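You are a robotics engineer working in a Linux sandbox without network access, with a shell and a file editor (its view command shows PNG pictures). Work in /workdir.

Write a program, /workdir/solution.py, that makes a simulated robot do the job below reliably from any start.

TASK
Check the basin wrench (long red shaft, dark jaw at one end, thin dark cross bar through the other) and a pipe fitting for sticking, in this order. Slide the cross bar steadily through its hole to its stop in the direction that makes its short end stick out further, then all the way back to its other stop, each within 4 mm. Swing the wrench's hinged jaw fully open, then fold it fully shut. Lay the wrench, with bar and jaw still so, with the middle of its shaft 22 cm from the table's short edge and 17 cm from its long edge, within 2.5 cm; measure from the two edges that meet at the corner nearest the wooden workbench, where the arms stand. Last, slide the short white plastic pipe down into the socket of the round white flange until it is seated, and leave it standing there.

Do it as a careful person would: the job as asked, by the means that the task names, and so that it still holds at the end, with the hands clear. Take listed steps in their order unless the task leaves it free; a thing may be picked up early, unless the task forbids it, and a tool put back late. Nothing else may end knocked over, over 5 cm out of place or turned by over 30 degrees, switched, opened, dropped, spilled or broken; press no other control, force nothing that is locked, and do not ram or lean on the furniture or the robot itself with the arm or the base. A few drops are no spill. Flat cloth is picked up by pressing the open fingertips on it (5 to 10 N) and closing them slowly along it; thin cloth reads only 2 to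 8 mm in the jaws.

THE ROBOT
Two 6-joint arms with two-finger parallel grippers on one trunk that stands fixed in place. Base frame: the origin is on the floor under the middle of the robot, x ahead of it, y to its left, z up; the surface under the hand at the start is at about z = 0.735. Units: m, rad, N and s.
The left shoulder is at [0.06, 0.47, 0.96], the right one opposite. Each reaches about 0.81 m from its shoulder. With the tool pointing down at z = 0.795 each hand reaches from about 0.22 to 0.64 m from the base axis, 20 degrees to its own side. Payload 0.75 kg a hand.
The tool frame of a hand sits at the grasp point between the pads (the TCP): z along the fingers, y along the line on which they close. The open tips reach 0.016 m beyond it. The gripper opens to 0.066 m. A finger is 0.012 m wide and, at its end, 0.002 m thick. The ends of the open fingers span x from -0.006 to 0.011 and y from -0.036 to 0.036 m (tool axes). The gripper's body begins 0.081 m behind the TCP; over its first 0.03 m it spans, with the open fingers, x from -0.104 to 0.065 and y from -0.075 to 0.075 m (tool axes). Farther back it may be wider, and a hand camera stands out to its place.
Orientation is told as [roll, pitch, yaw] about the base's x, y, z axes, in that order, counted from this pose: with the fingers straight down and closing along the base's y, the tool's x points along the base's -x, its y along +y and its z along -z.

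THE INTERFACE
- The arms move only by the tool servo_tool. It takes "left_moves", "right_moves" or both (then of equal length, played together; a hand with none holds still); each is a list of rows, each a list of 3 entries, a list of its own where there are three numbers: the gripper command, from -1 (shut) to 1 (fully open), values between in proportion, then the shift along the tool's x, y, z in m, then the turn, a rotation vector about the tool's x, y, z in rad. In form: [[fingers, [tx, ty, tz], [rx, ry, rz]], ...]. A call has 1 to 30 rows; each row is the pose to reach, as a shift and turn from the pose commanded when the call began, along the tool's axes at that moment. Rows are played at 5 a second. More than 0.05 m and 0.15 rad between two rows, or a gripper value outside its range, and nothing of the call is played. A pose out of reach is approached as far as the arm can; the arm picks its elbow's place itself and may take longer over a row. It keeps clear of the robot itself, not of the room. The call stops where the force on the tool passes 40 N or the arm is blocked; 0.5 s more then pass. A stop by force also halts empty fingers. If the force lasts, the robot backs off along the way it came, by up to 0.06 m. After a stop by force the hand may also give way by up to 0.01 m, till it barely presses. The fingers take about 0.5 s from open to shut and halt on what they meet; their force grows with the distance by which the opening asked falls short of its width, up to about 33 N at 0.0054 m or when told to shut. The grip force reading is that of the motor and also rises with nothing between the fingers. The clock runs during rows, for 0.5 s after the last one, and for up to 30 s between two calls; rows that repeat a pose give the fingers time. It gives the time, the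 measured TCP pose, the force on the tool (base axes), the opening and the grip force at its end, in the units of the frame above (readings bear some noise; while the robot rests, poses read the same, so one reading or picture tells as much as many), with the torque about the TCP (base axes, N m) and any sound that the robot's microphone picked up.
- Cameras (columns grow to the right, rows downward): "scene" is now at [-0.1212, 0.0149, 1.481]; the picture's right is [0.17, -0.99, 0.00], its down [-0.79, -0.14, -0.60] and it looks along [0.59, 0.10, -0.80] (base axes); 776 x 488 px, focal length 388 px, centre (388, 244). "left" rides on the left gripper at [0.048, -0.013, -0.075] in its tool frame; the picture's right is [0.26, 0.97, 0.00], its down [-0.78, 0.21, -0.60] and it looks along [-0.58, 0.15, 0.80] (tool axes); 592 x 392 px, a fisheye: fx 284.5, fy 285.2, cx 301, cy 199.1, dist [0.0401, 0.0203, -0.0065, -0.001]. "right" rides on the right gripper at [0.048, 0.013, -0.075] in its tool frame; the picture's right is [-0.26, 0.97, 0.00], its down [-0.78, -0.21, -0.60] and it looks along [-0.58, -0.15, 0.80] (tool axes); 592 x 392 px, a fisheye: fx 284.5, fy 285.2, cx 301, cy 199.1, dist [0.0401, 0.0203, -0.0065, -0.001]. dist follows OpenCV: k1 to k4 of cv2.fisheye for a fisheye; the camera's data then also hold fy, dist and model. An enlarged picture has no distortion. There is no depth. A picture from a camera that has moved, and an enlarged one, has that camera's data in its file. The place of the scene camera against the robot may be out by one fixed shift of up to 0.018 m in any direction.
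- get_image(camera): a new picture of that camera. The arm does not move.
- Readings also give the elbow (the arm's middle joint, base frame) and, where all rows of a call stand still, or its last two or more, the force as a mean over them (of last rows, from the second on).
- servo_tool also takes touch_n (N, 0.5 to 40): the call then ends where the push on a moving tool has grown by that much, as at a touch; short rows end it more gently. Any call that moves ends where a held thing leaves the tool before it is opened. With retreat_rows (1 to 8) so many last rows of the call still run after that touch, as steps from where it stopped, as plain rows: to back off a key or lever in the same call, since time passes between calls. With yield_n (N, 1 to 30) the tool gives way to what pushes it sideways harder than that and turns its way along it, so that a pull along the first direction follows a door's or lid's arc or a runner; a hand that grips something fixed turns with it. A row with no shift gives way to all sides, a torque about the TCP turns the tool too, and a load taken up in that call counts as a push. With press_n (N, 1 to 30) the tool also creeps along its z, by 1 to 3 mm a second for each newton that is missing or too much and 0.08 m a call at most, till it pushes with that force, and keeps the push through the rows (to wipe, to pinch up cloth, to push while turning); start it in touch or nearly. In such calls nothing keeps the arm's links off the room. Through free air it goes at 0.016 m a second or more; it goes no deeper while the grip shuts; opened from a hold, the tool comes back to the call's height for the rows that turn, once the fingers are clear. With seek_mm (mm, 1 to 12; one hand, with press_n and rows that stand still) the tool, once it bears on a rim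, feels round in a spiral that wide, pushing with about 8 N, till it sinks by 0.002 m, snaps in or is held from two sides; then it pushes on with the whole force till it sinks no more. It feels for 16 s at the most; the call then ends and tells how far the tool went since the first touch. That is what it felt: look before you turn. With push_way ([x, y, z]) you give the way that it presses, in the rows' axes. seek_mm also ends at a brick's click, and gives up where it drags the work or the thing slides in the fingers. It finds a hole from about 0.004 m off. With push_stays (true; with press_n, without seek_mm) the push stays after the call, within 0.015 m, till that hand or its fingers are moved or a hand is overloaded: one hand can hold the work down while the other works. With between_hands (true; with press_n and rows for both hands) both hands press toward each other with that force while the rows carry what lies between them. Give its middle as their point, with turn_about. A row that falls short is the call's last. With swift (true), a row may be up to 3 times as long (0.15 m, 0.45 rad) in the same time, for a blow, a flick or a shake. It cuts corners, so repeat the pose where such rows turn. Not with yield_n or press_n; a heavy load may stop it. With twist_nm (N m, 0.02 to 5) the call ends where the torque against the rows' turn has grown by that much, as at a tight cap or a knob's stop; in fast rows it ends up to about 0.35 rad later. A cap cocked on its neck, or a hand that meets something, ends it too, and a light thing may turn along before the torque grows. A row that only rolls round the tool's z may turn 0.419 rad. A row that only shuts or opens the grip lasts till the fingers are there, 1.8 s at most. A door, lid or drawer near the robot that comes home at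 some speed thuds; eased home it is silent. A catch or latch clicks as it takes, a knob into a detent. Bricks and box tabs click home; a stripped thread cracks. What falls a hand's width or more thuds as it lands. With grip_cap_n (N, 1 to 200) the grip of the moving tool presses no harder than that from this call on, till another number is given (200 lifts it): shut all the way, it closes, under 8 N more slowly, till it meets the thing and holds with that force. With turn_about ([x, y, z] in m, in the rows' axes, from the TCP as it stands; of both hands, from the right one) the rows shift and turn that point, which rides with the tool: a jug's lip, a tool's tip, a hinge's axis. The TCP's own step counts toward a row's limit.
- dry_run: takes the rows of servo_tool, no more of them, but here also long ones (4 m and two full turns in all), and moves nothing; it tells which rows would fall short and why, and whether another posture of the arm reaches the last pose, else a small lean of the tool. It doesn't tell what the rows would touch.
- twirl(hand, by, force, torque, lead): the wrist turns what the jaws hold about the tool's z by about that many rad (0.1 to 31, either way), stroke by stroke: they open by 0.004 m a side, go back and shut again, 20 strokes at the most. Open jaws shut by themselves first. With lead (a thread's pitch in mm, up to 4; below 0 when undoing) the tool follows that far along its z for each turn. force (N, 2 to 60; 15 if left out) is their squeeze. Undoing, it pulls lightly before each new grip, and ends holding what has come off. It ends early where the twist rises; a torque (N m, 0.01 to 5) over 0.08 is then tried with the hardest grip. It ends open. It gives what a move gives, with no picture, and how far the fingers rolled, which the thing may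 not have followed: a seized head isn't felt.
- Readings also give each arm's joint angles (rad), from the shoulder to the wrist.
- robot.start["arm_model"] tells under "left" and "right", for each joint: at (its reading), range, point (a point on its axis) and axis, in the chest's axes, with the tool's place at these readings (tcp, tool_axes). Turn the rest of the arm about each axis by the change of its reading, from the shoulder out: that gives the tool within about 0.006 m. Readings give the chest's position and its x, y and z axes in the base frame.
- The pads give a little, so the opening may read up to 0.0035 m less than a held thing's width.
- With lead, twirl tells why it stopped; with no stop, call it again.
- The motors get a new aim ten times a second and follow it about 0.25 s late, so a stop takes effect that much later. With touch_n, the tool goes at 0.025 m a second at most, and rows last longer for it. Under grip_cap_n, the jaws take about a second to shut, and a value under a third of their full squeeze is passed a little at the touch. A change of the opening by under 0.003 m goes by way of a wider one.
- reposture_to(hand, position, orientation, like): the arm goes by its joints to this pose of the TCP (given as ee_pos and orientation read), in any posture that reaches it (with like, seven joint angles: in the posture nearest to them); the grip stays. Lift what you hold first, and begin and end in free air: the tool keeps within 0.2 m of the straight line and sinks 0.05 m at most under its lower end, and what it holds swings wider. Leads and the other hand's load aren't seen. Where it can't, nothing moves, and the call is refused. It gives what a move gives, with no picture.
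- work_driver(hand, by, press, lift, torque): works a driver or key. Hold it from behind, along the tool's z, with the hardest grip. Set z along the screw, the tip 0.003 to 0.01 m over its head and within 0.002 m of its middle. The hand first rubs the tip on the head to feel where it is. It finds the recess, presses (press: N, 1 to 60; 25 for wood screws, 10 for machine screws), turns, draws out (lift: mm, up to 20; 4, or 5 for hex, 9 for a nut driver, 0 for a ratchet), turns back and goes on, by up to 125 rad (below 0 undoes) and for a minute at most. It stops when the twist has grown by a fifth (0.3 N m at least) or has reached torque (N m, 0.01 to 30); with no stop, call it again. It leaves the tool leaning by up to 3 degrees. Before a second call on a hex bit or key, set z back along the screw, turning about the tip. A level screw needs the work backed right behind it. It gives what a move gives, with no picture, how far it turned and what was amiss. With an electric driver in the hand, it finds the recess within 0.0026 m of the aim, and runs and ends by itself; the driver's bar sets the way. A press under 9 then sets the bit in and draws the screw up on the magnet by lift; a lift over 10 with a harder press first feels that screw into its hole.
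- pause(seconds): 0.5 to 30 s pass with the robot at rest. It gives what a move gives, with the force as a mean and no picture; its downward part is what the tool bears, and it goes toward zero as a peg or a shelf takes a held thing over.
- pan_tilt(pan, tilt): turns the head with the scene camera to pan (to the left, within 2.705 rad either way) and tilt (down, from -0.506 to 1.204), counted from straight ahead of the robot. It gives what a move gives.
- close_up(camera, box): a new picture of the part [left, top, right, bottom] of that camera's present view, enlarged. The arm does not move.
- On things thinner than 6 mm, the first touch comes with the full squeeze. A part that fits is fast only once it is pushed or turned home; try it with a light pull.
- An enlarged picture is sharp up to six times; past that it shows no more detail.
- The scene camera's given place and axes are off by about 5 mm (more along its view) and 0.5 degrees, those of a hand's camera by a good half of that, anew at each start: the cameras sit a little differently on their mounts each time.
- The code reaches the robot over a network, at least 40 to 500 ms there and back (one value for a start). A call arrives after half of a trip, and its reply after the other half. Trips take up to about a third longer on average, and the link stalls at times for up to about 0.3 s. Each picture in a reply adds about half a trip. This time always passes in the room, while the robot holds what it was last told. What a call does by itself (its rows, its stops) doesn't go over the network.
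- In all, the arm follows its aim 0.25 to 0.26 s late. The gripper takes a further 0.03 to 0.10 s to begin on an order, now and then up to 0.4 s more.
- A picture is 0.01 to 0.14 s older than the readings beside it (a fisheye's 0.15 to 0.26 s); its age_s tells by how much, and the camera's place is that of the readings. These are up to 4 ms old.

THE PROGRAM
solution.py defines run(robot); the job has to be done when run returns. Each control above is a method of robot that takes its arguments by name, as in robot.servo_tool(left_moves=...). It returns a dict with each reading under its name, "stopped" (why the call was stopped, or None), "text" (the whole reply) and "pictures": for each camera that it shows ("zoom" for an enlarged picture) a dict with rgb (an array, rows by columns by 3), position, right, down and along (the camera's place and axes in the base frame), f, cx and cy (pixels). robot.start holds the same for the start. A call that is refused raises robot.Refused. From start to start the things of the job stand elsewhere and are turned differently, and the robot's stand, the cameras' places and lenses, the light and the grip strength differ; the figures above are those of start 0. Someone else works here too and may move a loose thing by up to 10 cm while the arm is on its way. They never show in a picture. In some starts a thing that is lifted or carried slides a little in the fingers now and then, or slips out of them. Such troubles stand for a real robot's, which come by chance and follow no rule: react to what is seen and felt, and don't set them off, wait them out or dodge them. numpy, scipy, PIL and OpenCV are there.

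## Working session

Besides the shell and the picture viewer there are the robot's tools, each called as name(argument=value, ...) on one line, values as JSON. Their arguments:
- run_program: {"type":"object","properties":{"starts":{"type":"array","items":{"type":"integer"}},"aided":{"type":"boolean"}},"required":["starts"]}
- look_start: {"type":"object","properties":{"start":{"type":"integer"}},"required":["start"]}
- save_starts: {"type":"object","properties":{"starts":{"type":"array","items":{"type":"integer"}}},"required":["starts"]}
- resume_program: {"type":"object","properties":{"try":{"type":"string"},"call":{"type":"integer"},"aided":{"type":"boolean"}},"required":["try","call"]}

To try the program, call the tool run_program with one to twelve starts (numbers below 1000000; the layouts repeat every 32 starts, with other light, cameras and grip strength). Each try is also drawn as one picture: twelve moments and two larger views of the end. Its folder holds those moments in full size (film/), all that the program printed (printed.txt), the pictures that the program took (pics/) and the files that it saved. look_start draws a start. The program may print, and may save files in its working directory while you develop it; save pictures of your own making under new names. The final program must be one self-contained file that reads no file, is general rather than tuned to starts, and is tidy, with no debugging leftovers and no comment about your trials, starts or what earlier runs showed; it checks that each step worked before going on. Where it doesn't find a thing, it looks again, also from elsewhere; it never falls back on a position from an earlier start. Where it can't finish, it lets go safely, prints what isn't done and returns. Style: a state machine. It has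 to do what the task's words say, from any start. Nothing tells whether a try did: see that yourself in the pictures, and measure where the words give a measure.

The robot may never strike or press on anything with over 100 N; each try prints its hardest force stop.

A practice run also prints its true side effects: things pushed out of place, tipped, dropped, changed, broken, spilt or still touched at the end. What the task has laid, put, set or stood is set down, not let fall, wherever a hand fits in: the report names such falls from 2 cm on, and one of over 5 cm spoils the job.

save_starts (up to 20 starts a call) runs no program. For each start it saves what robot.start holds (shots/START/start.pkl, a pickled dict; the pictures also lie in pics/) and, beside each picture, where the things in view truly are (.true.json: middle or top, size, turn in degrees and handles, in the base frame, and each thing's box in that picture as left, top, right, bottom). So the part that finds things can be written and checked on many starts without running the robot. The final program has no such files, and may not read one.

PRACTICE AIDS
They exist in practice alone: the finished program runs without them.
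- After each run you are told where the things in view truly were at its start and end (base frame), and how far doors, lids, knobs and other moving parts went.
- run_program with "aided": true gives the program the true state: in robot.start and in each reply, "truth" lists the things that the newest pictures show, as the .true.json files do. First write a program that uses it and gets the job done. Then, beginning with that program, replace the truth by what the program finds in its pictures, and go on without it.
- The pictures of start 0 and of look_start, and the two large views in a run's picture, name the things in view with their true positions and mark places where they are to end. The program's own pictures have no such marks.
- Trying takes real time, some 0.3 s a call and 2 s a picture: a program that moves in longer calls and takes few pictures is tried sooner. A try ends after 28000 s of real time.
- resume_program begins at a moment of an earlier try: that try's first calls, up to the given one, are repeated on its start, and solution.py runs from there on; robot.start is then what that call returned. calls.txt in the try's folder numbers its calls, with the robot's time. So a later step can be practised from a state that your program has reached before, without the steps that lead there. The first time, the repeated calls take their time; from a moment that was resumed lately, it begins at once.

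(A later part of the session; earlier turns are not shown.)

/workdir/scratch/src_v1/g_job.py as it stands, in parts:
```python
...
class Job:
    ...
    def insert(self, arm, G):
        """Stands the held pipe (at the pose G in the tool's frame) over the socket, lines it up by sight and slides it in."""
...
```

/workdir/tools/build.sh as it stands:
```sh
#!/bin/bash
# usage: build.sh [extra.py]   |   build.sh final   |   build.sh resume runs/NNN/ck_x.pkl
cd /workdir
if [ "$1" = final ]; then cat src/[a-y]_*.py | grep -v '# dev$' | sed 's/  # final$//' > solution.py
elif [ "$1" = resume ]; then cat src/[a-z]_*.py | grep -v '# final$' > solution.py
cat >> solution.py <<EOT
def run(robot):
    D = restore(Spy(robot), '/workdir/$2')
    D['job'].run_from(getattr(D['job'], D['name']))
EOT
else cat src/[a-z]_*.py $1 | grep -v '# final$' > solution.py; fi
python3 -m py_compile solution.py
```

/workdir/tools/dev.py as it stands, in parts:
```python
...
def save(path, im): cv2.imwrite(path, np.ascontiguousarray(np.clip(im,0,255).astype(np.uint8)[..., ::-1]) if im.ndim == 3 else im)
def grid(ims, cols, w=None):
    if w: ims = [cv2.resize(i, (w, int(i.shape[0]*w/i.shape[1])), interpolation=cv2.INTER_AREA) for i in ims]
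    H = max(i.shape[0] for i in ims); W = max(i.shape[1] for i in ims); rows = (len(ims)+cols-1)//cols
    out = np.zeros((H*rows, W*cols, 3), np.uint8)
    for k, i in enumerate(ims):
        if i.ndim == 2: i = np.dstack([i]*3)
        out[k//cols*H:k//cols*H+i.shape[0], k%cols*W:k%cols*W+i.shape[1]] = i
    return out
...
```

run_program(starts=[485,486,487,488,489,490,491,492,493,494,495,496])

```text
start 485: the program ran to its end; ended at 379 s after 165 calls; force stops 0; side effects: none; picture: runs/086_start485/film.png
truly, at the start (base frame, m): wrench cross bar middle [0.248, -0.08, 0.744], slid to 0.008 (shut 0.0, open 0.03); wrench jaw middle [0.521, -0.117, 0.746], turned to 0.2 degrees (shut 0.0, open 60.0); basin wrench middle [0.376, -0.108, 0.745], turned 1.0 degrees; white pipe stub middle [0.252, -0.333, 0.746], turned -4.0 degrees; socket flange middle [0.38, -0.293, 0.751], turned -90.0 degrees; bagged supply tube middle [0.445, -0.041, 0.745], turned -2.0 degrees; rubber eraser block middle [0.265, -0.466, 0.747], turned -10.0 degrees; carpenter pencil middle [0.329, -0.475, 0.741], turned -18.0 degrees; square key middle [0.286, -0.484, 0.742], turned -101.0 degrees; dark nut middle [0.298, -0.483, 0.741], turned 0.0 degrees; brass slug middle [0.314, -0.485, 0.741], turned 0.0 degrees; large socket middle [0.349, -0.501, 0.748], turned 0.0 degrees; steel coupler middle [0.302, -0.502, 0.744], turned 0.0 degrees; rubber stopper middle [0.263, -0.499, 0.746], turned 0.0 degrees; amber screwdriver middle [0.399, -0.453, 0.751], turned -179.0 degrees; rubber washer middle [0.33, -0.5, 0.74], turned 0.0 degrees
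truly, at the end (base frame, m): wrench cross bar middle [0.198, -0.187, 0.744], slid to 0.0003 (shut 0.0, open 0.03); wrench jaw middle [0.474, -0.209, 0.746], turned to -0.0 degrees (shut 0.0, open 60.0); basin wrench middle [0.33, -0.211, 0.745], turned 6.0 degrees; folding table top [0.45, -0.6, 0.735], turned -90.0 degrees; white pipe stub middle [0.381, -0.291, 0.796], turned 36.0 degrees; socket flange middle [0.381, -0.291, 0.751], turned -89.0 degrees; left tool box latch middle [0.207, -0.784, 0.924], turned to 84.0 degrees (shut 0.0, open 100.0); screw packet middle [0.319, -0.754, 0.825], turned 4.0 degrees; parts dish middle [0.322, -0.765, 0.83], turned 1.0 degrees; steel coupler middle [0.302, -0.502, 0.744], turned 0.0 degrees; pocket screwdriver middle [0.333, -0.607, 0.744], turned -4.0 degrees; wooden dowel middle [0.292, -0.591, 0.741], turned -2.0 degrees; rubber stopper middle [0.263, -0.499, 0.746], turned 0.0 degrees; large socket middle [0.349, -0.501, 0.748], turned 0.0 degrees; green cap middle [0.274, -0.619, 0.744], turned 0.0 degrees; steel ferrule middle [0.345, -0.596, 0.742], turned 0.0 degrees
truly, parts that move: wrench cross bar slides from 0 (shut) to 30 (open) mm: 8 at the start, -0 to 30 on the way, 0.3 at the end; wrench jaw turns from 0 (shut) to 60 (open) degrees: 0.2 at the start, 0 to 60 on the way, -0 at the end; left tool box latch turns from 0 (shut) to 100 (open) degrees: 84 at the start, 84 to 84 on the way, 84 at the end; large roller wheel turns from 0 (shut) to 360 (open) degrees: 0.7 at the start, 0.7 to 0.7 on the way, 0.7 at the end; small roller wheel turns from 0 (shut) to 360 (open) degrees: 0.4 at the start, 0.4 to 0.4 on the way, 0.4 at the end
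The job is done.

start 486: the program ran to its end; ended at 366 s after 183 calls; force stops 0; side effects: none; picture: runs/086_start486/film.png
truly, at the start (base frame, m): wrench cross bar middle [0.255, 0.067, 0.744], slid to 0.008 (shut 0.0, open 0.03); wrench jaw middle [0.474, 0.234, 0.746], turned to 0.2 degrees (shut 0.0, open 60.0); basin wrench middle [0.365, 0.139, 0.745], turned 46.0 degrees; white pipe stub middle [0.414, -0.105, 0.746], turned 50.0 degrees; socket flange middle [0.47, 0.03, 0.751], turned -49.0 degrees; bagged supply tube middle [0.379, 0.251, 0.745], turned 43.0 degrees; brad box middle [0.604, 0.317, 0.746], turned 108.0 degrees; large roller wheel middle [0.537, 0.104, 0.747], turned to 0.7 degrees (shut 0.0, open 360.0); rubber eraser block middle [0.552, -0.177, 0.747], turned 35.0 degrees; solder spool middle [0.681, 0.29, 0.756], turned 5.0 degrees; midget wrench pouch middle [0.622, 0.021, 0.738], turned 44.0 degrees; square key middle [0.58, -0.175, 0.742], turned -56.0 degrees; spline roller middle [0.625, 0.099, 0.747], turned -3.0 degrees; carpenter pencil middle [0.604, -0.139, 0.741], turned 27.0 degrees; rubber stopper middle [0.574, -0.202, 0.746], turned 45.0 degrees; steel coupler middle [0.604, -0.177, 0.744], turned 45.0 degrees
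truly, at the end (base frame, m): wrench cross bar middle [0.322, -0.057, 0.744], slid to 0.0003 (shut 0.0, open 0.03); wrench jaw middle [0.483, 0.168, 0.746], turned to -0.0 degrees (shut 0.0, open 60.0); basin wrench middle [0.41, 0.043, 0.745], turned 65.0 degrees; white pipe stub middle [0.475, 0.032, 0.796], turned -43.0 degrees; socket flange middle [0.475, 0.032, 0.751], turned -48.0 degrees; bagged supply tube middle [0.379, 0.251, 0.745], turned 43.0 degrees
truly, parts that move: wrench cross bar slides from 0 (shut) to 30 (open) mm: 8 at the start, -0 to 30 on the way, 0.3 at the end; wrench jaw turns from 0 (shut) to 60 (open) degrees: 0.2 at the start, -0 to 60 on the way, -0 at the end; large roller wheel turns from 0 (shut) to 360 (open) degrees: 0.7 at the start, 0.7 to 0.7 on the way, 0.7 at the end; small roller wheel turns from 0 (shut) to 360 (open) degrees: 0.4 at the start, 0.4 to 0.4 on the way, 0.4 at the end; left tool box latch turns from 0 (shut) to 100 (open) degrees: 84 at the start, 84 to 84 on the way, 84 at the end
The job is done.

start 487: the program ran to its end; ended at 467 s after 243 calls; force stops 0; side effects: none; picture: runs/086_start487/film.png
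truly, at the start (base frame, m): wrench cross bar middle [0.241, -0.009, 0.744], slid to 0.008 (shut 0.0, open 0.03); wrench jaw middle [0.46, 0.157, 0.746], turned to 0.2 degrees (shut 0.0, open 60.0); basin wrench middle [0.352, 0.062, 0.745], turned 46.0 degrees; white pipe stub middle [0.412, -0.135, 0.746], turned 87.0 degrees; socket flange middle [0.453, 0.021, 0.751], turned 133.0 degrees; bagged supply tube middle [0.379, 0.251, 0.745], turned 43.0 degrees; rubber eraser block middle [0.552, -0.177, 0.747], turned 35.0 degrees; square key middle [0.58, -0.175, 0.742], turned -56.0 degrees; rubber stopper middle [0.574, -0.202, 0.746], turned 45.0 degrees; dark nut middle [0.588, -0.165, 0.741], turned 45.0 degrees; brass slug middle [0.6, -0.156, 0.741], turned 45.0 degrees; carpenter pencil middle [0.604, -0.139, 0.741], turned 27.0 degrees; steel coupler middle [0.604, -0.176, 0.744], turned 45.0 degrees; brad box middle [0.604, 0.318, 0.746], turned 108.0 degrees; rubber washer middle [0.623, -0.155, 0.74], turned 45.0 degrees; large socket middle [0.637, -0.143, 0.748], turned 45.0 degrees
truly, at the end (base frame, m): wrench cross bar middle [0.308, -0.036, 0.744], slid to 0.0002 (shut 0.0, open 0.03); wrench jaw middle [0.513, 0.149, 0.746], turned to -0.0 degrees (shut 0.0, open 60.0); basin wrench middle [0.416, 0.042, 0.745], turned 53.0 degrees; folding table top [0.778, -0.141, 0.735], turned -45.0 degrees; white pipe stub middle [0.468, 0.007, 0.796], turned -64.0 degrees; socket flange middle [0.468, 0.007, 0.751], turned 134.0 degrees; bagged supply tube middle [0.379, 0.251, 0.745], turned 43.0 degrees
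truly, parts that move: wrench cross bar slides from 0 (shut) to 30 (open) mm: 8 at the start, -0 to 30 on the way, 0.2 at the end; wrench jaw turns from 0 (shut) to 60 (open) degrees: 0.2 at the start, -0 to 60 on the way, -0 at the end; large roller wheel turns from 0 (shut) to 360 (open) degrees: 0.7 at the start, 0.7 to 0.7 on the way, 0.7 at the end; small roller wheel turns from 0 (shut) to 360 (open) degrees: 0.4 at the start, 0.4 to 0.4 on the way, 0.4 at the end; left tool box latch turns from 0 (shut) to 100 (open) degrees: 84 at the start, 84 to 84 on the way, 84 at the end
Trouble: the pipe is not in the fingers as it should be
The job is done.

start 488: the program ran to its end; ended at 446 s after 211 calls; force stops 0; side effects: none; picture: runs/086_start488/film.png
truly, at the start (base frame, m): wrench cross bar middle [0.275, 0.003, 0.744], slid to 0.008 (shut 0.0, open 0.03); wrench jaw middle [0.494, 0.17, 0.746], turned to 0.2 degrees (shut 0.0, open 60.0); basin wrench middle [0.386, 0.075, 0.745], turned 46.0 degrees; white pipe stub middle [0.456, -0.203, 0.746], turned 134.0 degrees; socket flange middle [0.462, 0.018, 0.751], turned 44.0 degrees; bagged supply tube middle [0.379, 0.251, 0.745], turned 43.0 degrees; brad box middle [0.604, 0.317, 0.746], turned 108.0 degrees; rubber eraser block middle [0.552, -0.177, 0.747], turned 35.0 degrees; solder spool middle [0.681, 0.29, 0.756], turned 5.0 degrees; large roller wheel middle [0.537, 0.104, 0.747], turned to 0.7 degrees (shut 0.0, open 360.0); square key middle [0.58, -0.175, 0.742], turned -56.0 degrees; rubber stopper middle [0.574, -0.202, 0.746], turned 45.0 degrees; dark nut middle [0.588, -0.166, 0.741], turned 45.0 degrees; torpedo level middle [0.683, 0.198, 0.747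], turned 136.0 degrees; brass slug middle [0.6, -0.157, 0.741], turned 45.0 degrees; carpenter pencil middle [0.604, -0.139, 0.741], turned 27.0 degrees
truly, at the end (base frame, m): wrench cross bar middle [0.306, -0.042, 0.744], slid to 0.0003 (shut 0.0, open 0.03); wrench jaw middle [0.492, 0.162, 0.746], turned to 0.1 degrees (shut 0.0, open 60.0); basin wrench middle [0.406, 0.046, 0.745], turned 58.0 degrees; folding table top [0.778, -0.141, 0.735], turned -45.0 degrees; white pipe stub middle [0.469, 0.02, 0.796], turned 162.0 degrees; socket flange middle [0.469, 0.02, 0.751], turned 44.0 degrees; bagged supply tube middle [0.379, 0.251, 0.745], turned 43.0 degrees
truly, parts that move: wrench cross bar slides from 0 (shut) to 30 (open) mm: 8 at the start, -0 to 30 on the way, 0.3 at the end; wrench jaw turns from 0 (shut) to 60 (open) degrees: 0.2 at the start, -0 to 60 on the way, 0.1 at the end; large roller wheel turns from 0 (shut) to 360 (open) degrees: 0.7 at the start, 0.7 to 0.7 on the way, 0.7 at the end; small roller wheel turns from 0 (shut) to 360 (open) degrees: 0.4 at the start, 0.4 to 0.4 on the way, 0.4 at the end
The job is done.

start 489: the program ran to its end; ended at 454 s after 237 calls; force stops 0; side effects: none; picture: runs/086_start489/film.png
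truly, at the start (base frame, m): wrench cross bar middle [0.279, 0.003, 0.744], slid to 0.008 (shut 0.0, open 0.03); wrench jaw middle [0.498, 0.17, 0.746], turned to 0.2 degrees (shut 0.0, open 60.0); basin wrench middle [0.39, 0.075, 0.745], turned 46.0 degrees; white pipe stub middle [0.387, -0.086, 0.746], turned -31.0 degrees; socket flange middle [0.495, -0.028, 0.751], turned 36.0 degrees; bagged supply tube middle [0.379, 0.251, 0.745], turned 43.0 degrees; large roller wheel middle [0.537, 0.104, 0.747], turned to 0.7 degrees (shut 0.0, open 360.0); brad box middle [0.604, 0.317, 0.746], turned 108.0 degrees; spline roller middle [0.625, 0.099, 0.747], turned -3.0 degrees; solder spool middle [0.681, 0.29, 0.756], turned 5.0 degrees; torpedo level middle [0.683, 0.198, 0.747], turned 136.0 degrees; large screwdriver middle [0.639, 0.158, 0.748], turned 153.0 degrees; midget wrench pouch middle [0.622, 0.021, 0.738], turned 44.0 degrees; small roller wheel middle [0.713, 0.095, 0.747], turned to 0.4 degrees (shut 0.0, open 360.0); bagged drain plug middle [0.765, 0.209, 0.775], turned -45.0 degrees; rubber eraser block middle [0.552, -0.177, 0.747], turned 35.0 degrees
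truly, at the end (base frame, m): wrench cross bar middle [0.397, -0.096, 0.744], slid to 0.0001 (shut 0.0, open 0.03); wrench jaw middle [0.412, 0.18, 0.746], turned to -0.0 degrees (shut 0.0, open 60.0); basin wrench middle [0.418, 0.036, 0.745], turned 98.0 degrees; folding table top [0.778, -0.141, 0.735], turned -45.0 degrees; white pipe stub middle [0.495, -0.032, 0.796], turned -114.0 degrees; socket flange middle [0.495, -0.032, 0.751], turned 36.0 degrees; bagged supply tube middle [0.379, 0.251, 0.745], turned 43.0 degrees
truly, parts that move: wrench cross bar slides from 0 (shut) to 30 (open) mm: 8 at the start, -0 to 30 on the way, 0.1 at the end; wrench jaw turns from 0 (shut) to 60 (open) degrees: 0.2 at the start, -0 to 60 on the way, -0 at the end; large roller wheel turns from 0 (shut) to 360 (open) degrees: 0.7 at the start, 0.7 to 0.7 on the way, 0.7 at the end; small roller wheel turns from 0 (shut) to 360 (open) degrees: 0.4 at the start, 0.4 to 0.4 on the way, 0.4 at the end
Trouble: the basin wrench is not where it was
The job is done.

start 490: the program ran to its end; ended at 517 s after 232 calls; force stops 0; side effects: none; picture: runs/086_start490/film.png
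truly, at the start (base frame, m): wrench cross bar middle [0.323, 0.077, 0.744], slid to 0.008 (shut 0.0, open 0.03); wrench jaw middle [0.542, 0.244, 0.746], turned to 0.2 degrees (shut 0.0, open 60.0); basin wrench middle [0.433, 0.149, 0.745], turned 46.0 degrees; white pipe stub middle [0.3, -0.055, 0.746], turned -35.0 degrees; socket flange middle [0.451, -0.003, 0.751], turned 16.0 degrees; bagged supply tube middle [0.379, 0.251, 0.745], turned 43.0 degrees; rubber eraser block middle [0.552, -0.177, 0.747], turned 35.0 degrees; square key middle [0.58, -0.175, 0.742], turned -56.0 degrees; large roller wheel middle [0.536, 0.103, 0.747], turned to 0.8 degrees (shut 0.0, open 360.0); rubber stopper middle [0.574, -0.202, 0.746], turned 45.0 degrees; brad box middle [0.604, 0.317, 0.746], turned 108.0 degrees; carpenter pencil middle [0.604, -0.139, 0.741], turned 27.0 degrees; brass slug middle [0.6, -0.157, 0.741], turned 45.0 degrees; steel coupler middle [0.604, -0.177, 0.744], turned 45.0 degrees; rubber washer middle [0.623, -0.156, 0.74], turned 45.0 degrees; midget wrench pouch middle [0.622, 0.021, 0.738], turned 44.0 degrees
truly, at the end (base frame, m): wrench cross bar middle [0.301, -0.041, 0.744], slid to 0.0005 (shut 0.0, open 0.03); wrench jaw middle [0.503, 0.147, 0.746], turned to -0.0 degrees (shut 0.0, open 60.0); basin wrench middle [0.408, 0.039, 0.745], turned 54.0 degrees; white pipe stub middle [0.454, -0.005, 0.796], turned -65.0 degrees; socket flange middle [0.454, -0.005, 0.751], turned 15.0 degrees; bagged supply tube middle [0.379, 0.251, 0.745], turned 43.0 degrees
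truly, parts that move: wrench cross bar slides from 0 (shut) to 30 (open) mm: 8 at the start, -0 to 30 on the way, 0.5 at the end; wrench jaw turns from 0 (shut) to 60 (open) degrees: 0.2 at the start, 0 to 60 on the way, -0 at the end; large roller wheel turns from 0 (shut) to 360 (open) degrees: 0.8 at the start, 0.8 to 0.8 on the way, 0.8 at the end; small roller wheel turns from 0 (shut) to 360 (open) degrees: 0.1 at the start, 0.1 to 0.1 on the way, 0.1 at the end
The job is done.

start 491: the program ran to its end; ended at 505 s after 266 calls; force stops 0; side effects: none; picture: runs/086_start491/film.png
truly, at the start (base frame, m): wrench cross bar middle [0.235, 0.009, 0.744], slid to 0.008 (shut 0.0, open 0.03); wrench jaw middle [0.454, 0.176, 0.746], turned to 0.2 degrees (shut 0.0, open 60.0); basin wrench middle [0.346, 0.08, 0.745], turned 46.0 degrees; white pipe stub middle [0.348, -0.066, 0.746], turned -176.0 degrees; socket flange middle [0.47, 0.016, 0.751], turned 144.0 degrees; bagged supply tube middle [0.379, 0.251, 0.745], turned 43.0 degrees; brad box middle [0.604, 0.317, 0.746], turned 108.0 degrees; rubber eraser block middle [0.552, -0.177, 0.747], turned 35.0 degrees; large roller wheel middle [0.537, 0.104, 0.747], turned to 0.7 degrees (shut 0.0, open 360.0); square key middle [0.58, -0.175, 0.742], turned -56.0 degrees; rubber stopper middle [0.574, -0.202, 0.746], turned 45.0 degrees; carpenter pencil middle [0.604, -0.139, 0.741], turned 27.0 degrees; brass slug middle [0.6, -0.157, 0.741], turned 45.0 degrees; steel coupler middle [0.604, -0.177, 0.744], turned 45.0 degrees; midget wrench pouch middle [0.622, 0.021, 0.738], turned 44.0 degrees; rubber washer middle [0.623, -0.156, 0.74], turned 45.0 degrees
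truly, at the end (base frame, m): wrench cross bar middle [0.313, -0.039, 0.744], slid to 0.001 (shut 0.0, open 0.03); wrench jaw middle [0.506, 0.159, 0.746], turned to 0.1 degrees (shut 0.0, open 60.0); basin wrench middle [0.415, 0.046, 0.745], turned 56.0 degrees; folding table top [0.778, -0.141, 0.735], turned -45.0 degrees; white pipe stub middle [0.471, 0.017, 0.796], turned 103.0 degrees; socket flange middle [0.471, 0.017, 0.751], turned 145.0 degrees; bagged supply tube middle [0.379, 0.251, 0.745], turned 43.0 degrees
truly, parts that move: wrench cross bar slides from 0 (shut) to 30 (open) mm: 8 at the start, -0 to 30 on the way, 1 at the end; wrench jaw turns from 0 (shut) to 60 (open) degrees: 0.2 at the start, -0 to 60 on the way, 0.1 at the end; large roller wheel turns from 0 (shut) to 360 (open) degrees: 0.7 at the start, 0.7 to 0.7 on the way, 0.7 at the end; small roller wheel turns from 0 (shut) to 360 (open) degrees: 0.4 at the start, 0.4 to 0.4 on the way, 0.4 at the end; left tool box latch turns from 0 (shut) to 100 (open) degrees: 84 at the start, 84 to 84 on the way, 84 at the end
Trouble: the basin wrench is not where it was
The job is done.

start 492: the program ran to its end; ended at 442 s after 206 calls; force stops 0; side effects: none; picture: runs/086_start492/film.png
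truly, at the start (base frame, m): wrench cross bar middle [0.241, 0.063, 0.744], slid to 0.008 (shut 0.0, open 0.03); wrench jaw middle [0.46, 0.229, 0.746], turned to 0.2 degrees (shut 0.0, open 60.0); basin wrench middle [0.352, 0.134, 0.745], turned 46.0 degrees; white pipe stub middle [0.351, -0.069, 0.746], turned 53.0 degrees; socket flange middle [0.501, -0.068, 0.751], turned -131.0 degrees; bagged supply tube middle [0.379, 0.251, 0.745], turned 43.0 degrees; brad box middle [0.604, 0.317, 0.746], turned 108.0 degrees; solder spool middle [0.681, 0.29, 0.756], turned 5.0 degrees; large roller wheel middle [0.537, 0.104, 0.747], turned to 0.7 degrees (shut 0.0, open 360.0); torpedo level middle [0.683, 0.198, 0.747], turned 136.0 degrees; spline roller middle [0.625, 0.099, 0.747], turned -3.0 degrees; bagged drain plug middle [0.765, 0.209, 0.775], turned -45.0 degrees; large screwdriver middle [0.639, 0.158, 0.748], turned 153.0 degrees; rubber eraser block middle [0.552, -0.177, 0.747], turned 35.0 degrees; rubber stopper middle [0.574, -0.202, 0.746], turned 45.0 degrees
truly, at the end (base frame, m): wrench cross bar middle [0.279, 0.047, 0.744], slid to 0.0001 (shut 0.0, open 0.03); wrench jaw middle [0.556, 0.053, 0.746], turned to -0.0 degrees (shut 0.0, open 60.0); basin wrench middle [0.412, 0.036, 0.745], turned 12.0 degrees; white pipe stub middle [0.502, -0.064, 0.796], turned -75.0 degrees; socket flange middle [0.502, -0.064, 0.751], turned -130.0 degrees; bagged supply tube middle [0.379, 0.251, 0.745], turned 43.0 degrees
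truly, parts that move: wrench cross bar slides from 0 (shut) to 30 (open) mm: 8 at the start, -0 to 30 on the way, 0.1 at the end; wrench jaw turns from 0 (shut) to 60 (open) degrees: 0.2 at the start, 0 to 60 on the way, -0 at the end; large roller wheel turns from 0 (shut) to 360 (open) degrees: 0.7 at the start, 0.7 to 0.7 on the way, 0.7 at the end; small roller wheel turns from 0 (shut) to 360 (open) degrees: 0.4 at the start, 0.4 to 0.4 on the way, 0.4 at the end; left tool box latch turns from 0 (shut) to 100 (open) degrees: 84 at the start, 84 to 84 on the way, 84 at the end
The job is done.

start 493: the program ran to its end; ended at 436 s after 221 calls; force stops 0; side effects: none; picture: runs/086_start493/film.png
truly, at the start (base frame, m): wrench cross bar middle [0.231, 0.023, 0.744], slid to 0.008 (shut 0.0, open 0.03); wrench jaw middle [0.45, 0.19, 0.746], turned to 0.2 degrees (shut 0.0, open 60.0); basin wrench middle [0.342, 0.095, 0.745], turned 46.0 degrees; white pipe stub middle [0.438, -0.064, 0.746], turned -138.0 degrees; socket flange middle [0.438, 0.072, 0.751], turned 30.0 degrees; bagged supply tube middle [0.344, 0.286, 0.745], turned 43.0 degrees; large roller wheel middle [0.501, 0.14, 0.747], turned to 0.7 degrees (shut 0.0, open 360.0); rubber stopper middle [0.539, -0.167, 0.746], turned 45.0 degrees; brad box middle [0.569, 0.353, 0.746], turned 108.0 degrees; steel coupler middle [0.569, -0.141, 0.744], turned 45.0 degrees; midget wrench pouch middle [0.587, 0.057, 0.738], turned 44.0 degrees; rubber washer middle [0.587, -0.12, 0.74], turned 45.0 degrees; large socket middle [0.601, -0.107, 0.748], turned 45.0 degrees; spline roller middle [0.59, 0.135, 0.747], turned -3.0 degrees; solder spool middle [0.645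, 0.325, 0.756], turned 5.0 degrees; torpedo level middle [0.647, 0.234, 0.747], turned 136.0 degrees
truly, at the end (base frame, m): wrench cross bar middle [0.355, -0.058, 0.744], slid to 0.0002 (shut 0.0, open 0.03); wrench jaw middle [0.37, 0.218, 0.746], turned to 0.0 degrees (shut 0.0, open 60.0); basin wrench middle [0.377, 0.074, 0.745], turned 98.0 degrees; white pipe stub middle [0.439, 0.072, 0.796], turned -95.0 degrees; socket flange middle [0.439, 0.072, 0.751], turned 30.0 degrees; bagged supply tube middle [0.344, 0.286, 0.745], turned 43.0 degrees
truly, parts that move: wrench cross bar slides from 0 (shut) to 30 (open) mm: 8 at the start, -0 to 30 on the way, 0.2 at the end; wrench jaw turns from 0 (shut) to 60 (open) degrees: 0.2 at the start, -0 to 60 on the way, 0 at the end; large roller wheel turns from 0 (shut) to 360 (open) degrees: 0.7 at the start, 0.7 to 0.7 on the way, 0.7 at the end; left tool box latch turns from 0 (shut) to 100 (open) degrees: 84 at the start, 84 to 84 on the way, 84 at the end; small roller wheel turns from 0 (shut) to 360 (open) degrees: 0.4 at the start, 0.4 to 0.4 on the way, 0.4 at the end
Trouble: the wrench is unclear
The job is done.

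start 494: the program ran to its end; ended at 508 s after 255 calls; force stops 0; side effects: none; picture: runs/086_start494/film.png
truly, at the start (base frame, m): wrench cross bar middle [0.267, 0.042, 0.744], slid to 0.008 (shut 0.0, open 0.03); wrench jaw middle [0.486, 0.209, 0.746], turned to 0.2 degrees (shut 0.0, open 60.0); basin wrench middle [0.378, 0.113, 0.745], turned 46.0 degrees; white pipe stub middle [0.325, -0.073, 0.746], turned 134.0 degrees; socket flange middle [0.449, 0.015, 0.751], turned 45.0 degrees; brad box middle [0.604, 0.317, 0.746], turned 108.0 degrees; bagged supply tube middle [0.379, 0.251, 0.745], turned 43.0 degrees; solder spool middle [0.681, 0.29, 0.756], turned 5.0 degrees; torpedo level middle [0.683, 0.198, 0.747], turned 136.0 degrees; large roller wheel middle [0.537, 0.104, 0.747], turned to 0.7 degrees (shut 0.0, open 360.0); spline roller middle [0.625, 0.099, 0.747], turned -3.0 degrees; bagged drain plug middle [0.765, 0.209, 0.775], turned -45.0 degrees; large screwdriver middle [0.639, 0.158, 0.748], turned 153.0 degrees; rubber eraser block middle [0.552, -0.177, 0.747], turned 35.0 degrees; midget wrench pouch middle [0.622, 0.021, 0.738], turned 44.0 degrees; square key middle [0.58, -0.175, 0.742], turned -56.0 degrees
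truly, at the end (base frame, m): wrench cross bar middle [0.317, -0.047, 0.744], slid to 0.0005 (shut 0.0, open 0.03); wrench jaw middle [0.505, 0.155, 0.746], turned to 0.0 degrees (shut 0.0, open 60.0); basin wrench middle [0.418, 0.041, 0.745], turned 58.0 degrees; folding table top [0.778, -0.141, 0.735], turned -45.0 degrees; white pipe stub middle [0.475, 0.008, 0.796], turned 103.0 degrees; socket flange middle [0.475, 0.008, 0.751], turned 47.0 degrees; bagged supply tube middle [0.379, 0.251, 0.745], turned 43.0 degrees
truly, parts that move: wrench cross bar slides from 0 (shut) to 30 (open) mm: 8 at the start, -0 to 30 on the way, 0.5 at the end; wrench jaw turns from 0 (shut) to 60 (open) degrees: 0.2 at the start, 0 to 60 on the way, 0 at the end; large roller wheel turns from 0 (shut) to 360 (open) degrees: 0.7 at the start, 0.7 to 0.7 on the way, 0.7 at the end; small roller wheel turns from 0 (shut) to 360 (open) degrees: 0.4 at the start, 0.4 to 0.4 on the way, 0.4 at the end; left tool box latch turns from 0 (shut) to 100 (open) degrees: 84 at the start, 84 to 84 on the way, 84 at the end
The job is done.

start 495: the program ran to its end; ended at 389 s after 209 calls; force stops 0; side effects: none; picture: runs/086_start495/film.png
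truly, at the start (base frame, m): wrench cross bar middle [0.239, 0.049, 0.744], slid to 0.008 (shut 0.0, open 0.03); wrench jaw middle [0.458, 0.216, 0.746], turned to 0.2 degrees (shut 0.0, open 60.0); basin wrench middle [0.35, 0.121, 0.745], turned 46.0 degrees; white pipe stub middle [0.301, -0.054, 0.746], turned -72.0 degrees; socket flange middle [0.512, -0.052, 0.751], turned 42.0 degrees; bagged supply tube middle [0.379, 0.251, 0.745], turned 43.0 degrees; brad box middle [0.604, 0.317, 0.746], turned 108.0 degrees; solder spool middle [0.681, 0.29, 0.756], turned 5.0 degrees; large roller wheel middle [0.537, 0.104, 0.747], turned to 0.7 degrees (shut 0.0, open 360.0); torpedo level middle [0.683, 0.198, 0.747], turned 136.0 degrees; spline roller middle [0.625, 0.099, 0.747], turned -3.0 degrees; bagged drain plug middle [0.765, 0.209, 0.775], turned -45.0 degrees; large screwdriver middle [0.639, 0.158, 0.748], turned 153.0 degrees; rubber eraser block middle [0.552, -0.177, 0.747], turned 35.0 degrees; midget wrench pouch middle [0.622, 0.021, 0.738], turned 44.0 degrees; square key middle [0.58, -0.175, 0.742], turned -56.0 degrees
truly, at the end (base frame, m): wrench cross bar middle [0.401, -0.095, 0.744], slid to 0.0008 (shut 0.0, open 0.03); wrench jaw middle [0.41, 0.181, 0.746], turned to 0.1 degrees (shut 0.0, open 60.0); basin wrench middle [0.42, 0.037, 0.745], turned 99.0 degrees; folding table top [0.778, -0.141, 0.735], turned -45.0 degrees; white pipe stub middle [0.511, -0.05, 0.796], turned 105.0 degrees; socket flange middle [0.511, -0.05, 0.751], turned 41.0 degrees; bagged supply tube middle [0.379, 0.251, 0.745], turned 43.0 degrees
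truly, parts that move: wrench cross bar slides from 0 (shut) to 30 (open) mm: 8 at the start, -0 to 30 on the way, 0.8 at the end; wrench jaw turns from 0 (shut) to 60 (open) degrees: 0.2 at the start, -0 to 60 on the way, 0.1 at the end; large roller wheel turns from 0 (shut) to 360 (open) degrees: 0.7 at the start, 0.7 to 0.7 on the way, 0.7 at the end; small roller wheel turns from 0 (shut) to 360 (open) degrees: 0.4 at the start, 0.4 to 0.4 on the way, 0.4 at the end; left tool box latch turns from 0 (shut) to 100 (open) degrees: 84 at the start, 84 to 84 on the way, 84 at the end
The job is done.

start 496: the program ran to its end; ended at 384 s after 200 calls; force stops 0; side effects: none; picture: runs/086_start496/film.png
truly, at the start (base frame, m): wrench cross bar middle [0.298, 0.009, 0.744], slid to 0.008 (shut 0.0, open 0.03); wrench jaw middle [0.517, 0.176, 0.746], turned to 0.2 degrees (shut 0.0, open 60.0); basin wrench middle [0.409, 0.081, 0.745], turned 46.0 degrees; white pipe stub middle [0.456, -0.153, 0.746], turned 33.0 degrees; socket flange middle [0.453, -0.008, 0.751], turned -24.0 degrees; bagged supply tube middle [0.379, 0.251, 0.745], turned 43.0 degrees; brad box middle [0.604, 0.317, 0.746], turned 108.0 degrees; rubber eraser block middle [0.552, -0.177, 0.747], turned 35.0 degrees; square key middle [0.58, -0.175, 0.742], turned -56.0 degrees; large roller wheel middle [0.537, 0.104, 0.747], turned to 0.7 degrees (shut 0.0, open 360.0); rubber stopper middle [0.574, -0.202, 0.746], turned 45.0 degrees; dark nut middle [0.588, -0.166, 0.741], turned 45.0 degrees; brass slug middle [0.6, -0.157, 0.741], turned 45.0 degrees; carpenter pencil middle [0.604, -0.139, 0.741], turned 27.0 degrees; steel coupler middle [0.604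, -0.177, 0.744], turned 45.0 degrees; solder spool middle [0.681, 0.29, 0.756], turned 5.0 degrees
truly, at the end (base frame, m): wrench cross bar middle [0.309, -0.042, 0.744], slid to 0.0005 (shut 0.0, open 0.03); wrench jaw middle [0.503, 0.155, 0.746], turned to 0.2 degrees (shut 0.0, open 60.0); basin wrench middle [0.412, 0.043, 0.745], turned 56.0 degrees; folding table top [0.778, -0.141, 0.735], turned -45.0 degrees; white pipe stub middle [0.452, -0.007, 0.796], turned -75.0 degrees; socket flange middle [0.452, -0.007, 0.751], turned -24.0 degrees; bagged supply tube middle [0.379, 0.251, 0.745], turned 43.0 degrees
truly, parts that move: wrench cross bar slides from 0 (shut) to 30 (open) mm: 8 at the start, -0 to 30 on the way, 0.5 at the end; wrench jaw turns from 0 (shut) to 60 (open) degrees: 0.2 at the start, -0 to 60 on the way, 0.2 at the end; large roller wheel turns from 0 (shut) to 360 (open) degrees: 0.7 at the start, 0.7 to 0.7 on the way, 0.7 at the end; small roller wheel turns from 0 (shut) to 360 (open) degrees: 0.4 at the start, 0.4 to 0.4 on the way, 0.4 at the end; left tool box latch turns from 0 (shut) to 100 (open) degrees: 84 at the start, 84 to 84 on the way, 84 at the end
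The job is done.
```

```bash
cd /workdir && ls runs/086_start487 runs/086_start487/pics | tr '\n' ' '; echo; sed -n '165,215p' runs/086_start487/calls.txt | cut -c1-160; cat runs/086_start493/printed.txt; sed -n 1,22p runs/086_start493/calls.txt | cut -c1-140
```

```text
runs/086_start487: calls.txt film film.png pics printed.txt solution.py  runs/086_start487/pics: 000_left.json 000_left.png 000_right.json 000_right.png 000_scene.json 000_scene.png 005_zoom.json 005_zoom.png 006_zoom.json 006_zoom.png 007_zoom.json 007_zoom.png 008_zoom.json 008_zoom.png 009_zoom.json 009_zoom.png 011_zoom.json 011_zoom.png 013_zoom.json 013_zoom.png 016_zoom.json 016_zoom.png 018_zoom.json 018_zoom.png 021_zoom.json 021_zoom.png 023_zoom.json 023_zoom.png 026_zoom.json 026_zoom.png 028_zoom.json 028_zoom.png 031_zoom.json 031_zoom.png 033_zoom.json 033_zoom.png 036_zoom.json 036_zoom.png 037_zoom.json 037_zoom.png 039_zoom.json 039_zoom.png 040_zoom.json 040_zoom.png 044_zoom.json 044_zoom.png 046_zoom.json 046_zoom.png 049_zoom.json 049_zoom.png 051_zoom.json 051_zoom.png 054_zoom.json 054_zoom.png 056_zoom.json 056_zoom.png 058_zoom.json 058_zoom.png 061_zoom.json 061_zoom.png 064_zoom.json 064_zoom.png 065_zoom.json 065_zoom.png 066_zoom.json 066_zoom.png 068_zoom.json 068_zoom.png 069_zoom.json 069_zoom.png 070_zoom.json 070_zoom.png 071_zoom.json 071_zoom.png 072_zoom.json 072_zoom.png 075_zoom.json 075_zoom.png 078_zoom.json 078_zoom.png 086_zoom.json 086_zoom.png 087_zoom.json 087_zoom.png 088_zoom.json 088_zoom.png 095_zoom.json 095_zoom.png 098_zoom.json 098_zoom.png 106_zoom.json 106_zoom.png 107_zoom.json 107_zoom.png 108_zoom.json 108_zoom.png 115_zoom.json 115_zoom.png 119_zoom.json 119_zoom.png 127_zoom.json 127_zoom.png 128_zoom.json 128_zoom.png 129_zoom.json 129_zoom.png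 131_zoom.json 131_zoom.png 138_zoom.json 138_zoom.png 140_zoom.json 140_zoom.png 142_zoom.json 142_zoom.png 143_zoom.json 143_zoom.png 144_zoom.json 144_zoom.png 145_zoom.json 145_zoom.png 146_zoom.json 146_zoom.png 149_zoom.json 149_zoom.png 156_zoom.json 156_zoom.png 157_zoom.json 157_zoom.png 158_zoom.json 158_zoom.png 163_zoom.json 163_zoom.png 164_zoom.json 164_zoom.png 165_zoom.json 165_zoom.png 173_zoom.json 173_zoom.png 175_zoom.json 175_zoom.png 182_zoom.json 182_zoom.png 184_zoom.json 184_zoom.png 185_zoom.json 185_zoom.png 189_zoom.json 189_zoom.png 190_zoom.json 190_zoom.png 191_zoom.json 191_zoom.png 199_zoom.json 199_zoom.png 201_zoom.json 201_zoom.png 202_zoom.json 202_zoom.png 203_zoom.json 203_zoom.png 204_zoom.json 204_zoom.png 205_zoom.json 205_zoom.png 206_zoom.json 206_zoom.png 207_zoom.json 207_zoom.png 210_zoom.json 210_zoom.png 217_zoom.json 217_zoom.png 218_zoom.json 218_zoom.png 219_zoom.json 219_zoom.png 225_zoom.json 225_zoom.png 237_zoom.json 237_zoom.png 238_zoom.json 238_zoom.png 239_zoom.json 239_zoom.png 240_zoom.json 240_zoom.png 241_zoom.json 241_zoom.png 242_zoom.json 242_zoom.png 244_zoom.json 244_zoom.png 245_zoom.json 245_zoom.png 247_zoom.json 247_zoom.png 255_zoom.json 255_zoom.png 256_zoom.json 256_zoom.png 257_zoom.json 257_zoom.png 262_zoom.json 262_zoom.png 272_zoom.json 272_zoom.png 281_zoom.json 281_zoom.png 282_zoom.json 282_zoom.png 
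165 317.3 s servo_tool
166 319.0 s servo_tool
167 319.2 s close_up
168 325.7 s servo_tool
169 325.9 s close_up
170 326.2 s close_up
171 326.6 s close_up
172 326.9 s close_up
173 328.2 s close_up
174 328.7 s close_up
175 334.5 s close_up
176 340.5 s servo_tool
177 340.7 s close_up
178 343.1 s servo_tool
179 344.4 s servo_tool
180 345.9 s servo_tool
181 347.4 s servo_tool
182 348.9 s servo_tool
183 350.6 s servo_tool
184 350.8 s close_up
185 351.1 s close_up
186 351.8 s close_up
187 354.2 s servo_tool
188 361.0 s servo_tool
189 362.3 s servo_tool
190 363.6 s servo_tool
191 363.8 s close_up
192 367.7 s servo_tool
193 374.5 s servo_tool
194 375.4 s servo_tool
195 376.5 s servo_tool
196 380.0 s servo_tool
197 381.1 s servo_tool
198 382.8 s servo_tool
199 384.7 s servo_tool
200 386.4 s servo_tool
201 391.3 s servo_tool
202 391.5 s close_up
203 391.9 s close_up
204 392.2 s close_up
205 392.5 s close_up
206 393.8 s close_up
207 394.3 s close_up
208 394.9 s close_up
209 401.1 s close_up
210 407.3 s servo_tool
211 407.5 s close_up
212 409.9 s servo_tool
213 411.2 s servo_tool
214 412.5 s servo_tool
215 413.9 s servo_tool
Trouble: the wrench is unclear
The job is done.
1 3.2 s servo_tool
2 8.5 s servo_tool
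3 9.6 s pan_tilt
4 9.7 s close_up
5 10.3 s close_up
6 10.5 s close_up
7 10.7 s close_up
8 18.7 s close_up
9 33.0 s close_up
10 34.2 s close_up
11 38.8 s servo_tool
12 38.9 s close_up
13 42.4 s servo_tool
14 42.5 s close_up
15 44.8 s servo_tool
16 44.9 s close_up
17 48.2 s servo_tool
18 48.3 s close_up
19 53.4 s servo_tool
20 53.5 s close_up
21 57.0 s servo_tool
22 57.1 s close_up
```

```bash
cd /workdir && python3 - <<'E'
import sys; sys.path.insert(0,'tools')
from dev import *
r='runs/086_start487/pics/'
ims=[cv2.imread(r+n+'_zoom.png')[...,::-1] for n in ('217','225','255','262')]
save('scratch/a.png',grid(ims,4,380))
E
awk '{printf "%s:%s:%s ",$1,$2,substr($4,1,1)}' runs/086_start493/calls.txt; ls runs/086_start493/pics/*.png | xargs -n1 basename | cut -c1-3 | tr '\n' ' '
```

```text
1:3.2:s 2:8.5:s 3:9.6:p 4:9.7:c 5:10.3:c 6:10.5:c 7:10.7:c 8:18.7:c 9:33.0:c 10:34.2:c 11:38.8:s 12:38.9:c 13:42.4:s 14:42.5:c 15:44.8:s 16:44.9:c 17:48.2:s 18:48.3:c 19:53.4:s 20:53.5:c 21:57.0:s 22:57.1:c 23:59.6:s 24:59.7:c 25:63.6:s 26:63.7:c 27:67.9:s 28:72.3:c 29:73.4:c 30:76.4:c 31:77.6:c 32:83.0:s 33:83.1:c 34:86.6:s 35:86.7:c 36:88.8:s 37:88.9:c 38:91.9:s 39:92.0:c 40:96.7:s 41:96.8:c 42:99.1:s 43:99.2:c 44:101.5:s 45:101.6:c 46:105.3:s 47:105.4:c 48:110.4:s 49:114.9:c 50:116.1:c 51:119.7:c 52:119.9:c 53:120.1:c 54:120.2:c 55:121.5:c 56:127.7:c 57:134.8:s 58:134.9:c 59:137.2:s 60:138.4:s 61:139.6:s 62:140.8:s 63:142.1:s 64:143.7:s 65:143.8:c 66:143.9:c 67:144.3:c 68:150.7:s 69:151.7:s 70:154.2:s 71:156.0:s 72:158.2:s 73:158.4:c 74:160.4:s 75:160.5:c 76:162.9:s 77:164.1:s 78:165.3:s 79:166.5:s 80:167.7:s 81:169.3:s 82:169.4:c 83:169.6:c 84:169.9:c 85:177.0:s 86:178.1:s 87:179.7:s 88:181.6:s 89:183.6:s 90:183.7:c 91:190.4:s 92:194.7:s 93:194.8:c 94:197.2:s 95:198.4:s 96:199.6:s 97:200.9:s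 98:202.1:s 99:203.7:s 100:203.8:c 101:204.0:c 102:204.3:c 103:210.4:s 104:210.5:c 105:216.7:s 106:217.7:s 107:220.1:s 108:221.9:s 109:223.6:s 110:223.7:c 111:228.5:s 112:228.6:c 113:228.8:c 114:229.0:c 115:229.2:c 116:230.3:c 117:230.7:c 118:237.8:s 119:238.0:c 120:240.3:s 121:241.5:s 122:242.9:s 123:244.2:s 124:245.6:s 125:247.2:s 126:247.3:c 127:247.5:c 128:248.3:c 129:250.7:s 130:251.7:s 131:256.3:s 132:256.4:c 133:256.6:c 134:257.1:c 135:259.2:s 136:260.6:s 137:261.6:s 138:263.3:s 139:265.1:s 140:266.7:s 141:266.8:c 142:274.2:s 143:274.3:c 144:274.5:c 145:274.6:c 146:274.8:c 147:276.0:c 148:276.4:c 149:282.4:s 150:282.5:c 151:285.4:s 152:285.6:c 153:289.0:s 154:289.1:c 155:294.0:s 156:294.1:c 157:301.2:s 158:301.3:c 159:301.5:c 160:301.7:c 161:301.9:c 162:303.1:c 163:303.6:c 164:338.6:s 165:338.7:c 166:340.9:s 167:342.1:s 168:343.3:s 169:344.7:s 170:346.1:s 171:347.8:s 172:347.9:c 173:348.0:c 174:348.6:c 175:350.5:s 176:351.5:s 177:355.7:s 178:355.8:c 179:356.0:c 180:356.6:c 181:358.3:s 182:359.9:s 183:360.9:s 184:363.0:s 185:364.8:s 186:366.8:s 187:366.9:c 188:372.7:s 189:378.0:s 190:378.1:c 191:380.4:s 192:381.6:s 193:382.9:s 194:384.1:s 195:385.3:s 196:387.3:s 197:387.4:c 198:387.6:c 199:388.2:c 200:392.1:s 201:398.6:s 202:399.6:s 203:399.8:c 204:403.9:s 205:405.1:s 206:406.3:s 207:407.3:s 208:410.0:s 209:413.0:s 210:414.4:s 211:417.1:s 212:417.2:c 213:418.6:s 214:420.2:s 215:422.0:s 216:423.6:s 217:425.5:s 218:432.2:s 219:435.6:s 220:435.7:c 221:436.0:c 000 000 000 005 006 007 008 009 011 013 016 018 021 023 026 028 031 033 036 037 039 040 043 045 048 050 053 055 057 060 062 064 065 066 067 068 069 071 074 082 083 084 091 094 102 103 104 111 115 123 124 125 127 134 137 138 139 140 141 142 144 152 153 154 159 160 161 168 171 172 173 174 175 176 178 180 183 185 187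 188 189 190 191 192 195 202 203 204 208 209 210 218 222 229 230 231 236 245 254 255 
```

View /workdir/scratch/a.png

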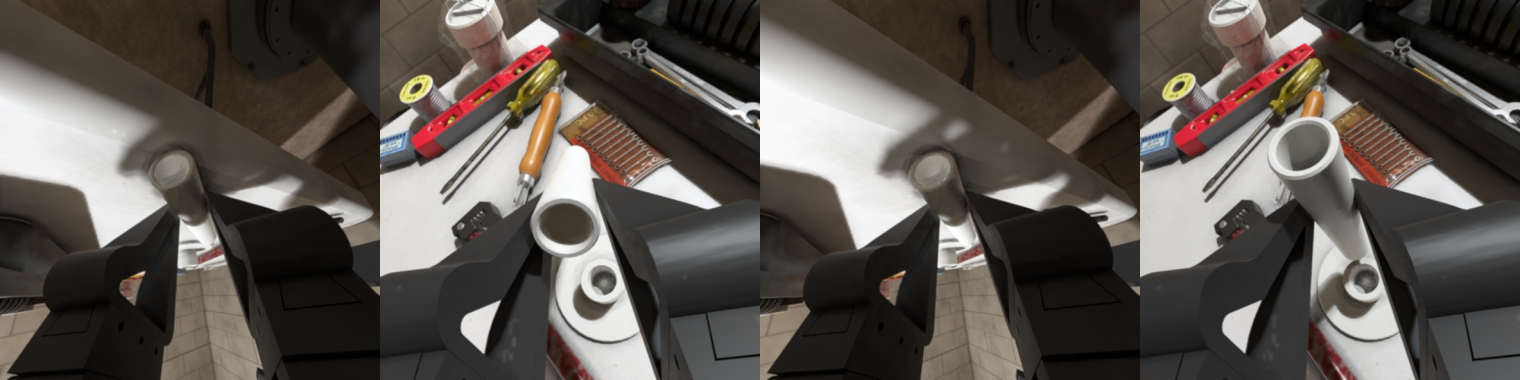

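```bash
cd /workdir && tools/build.sh
```

```text
(no output)
```

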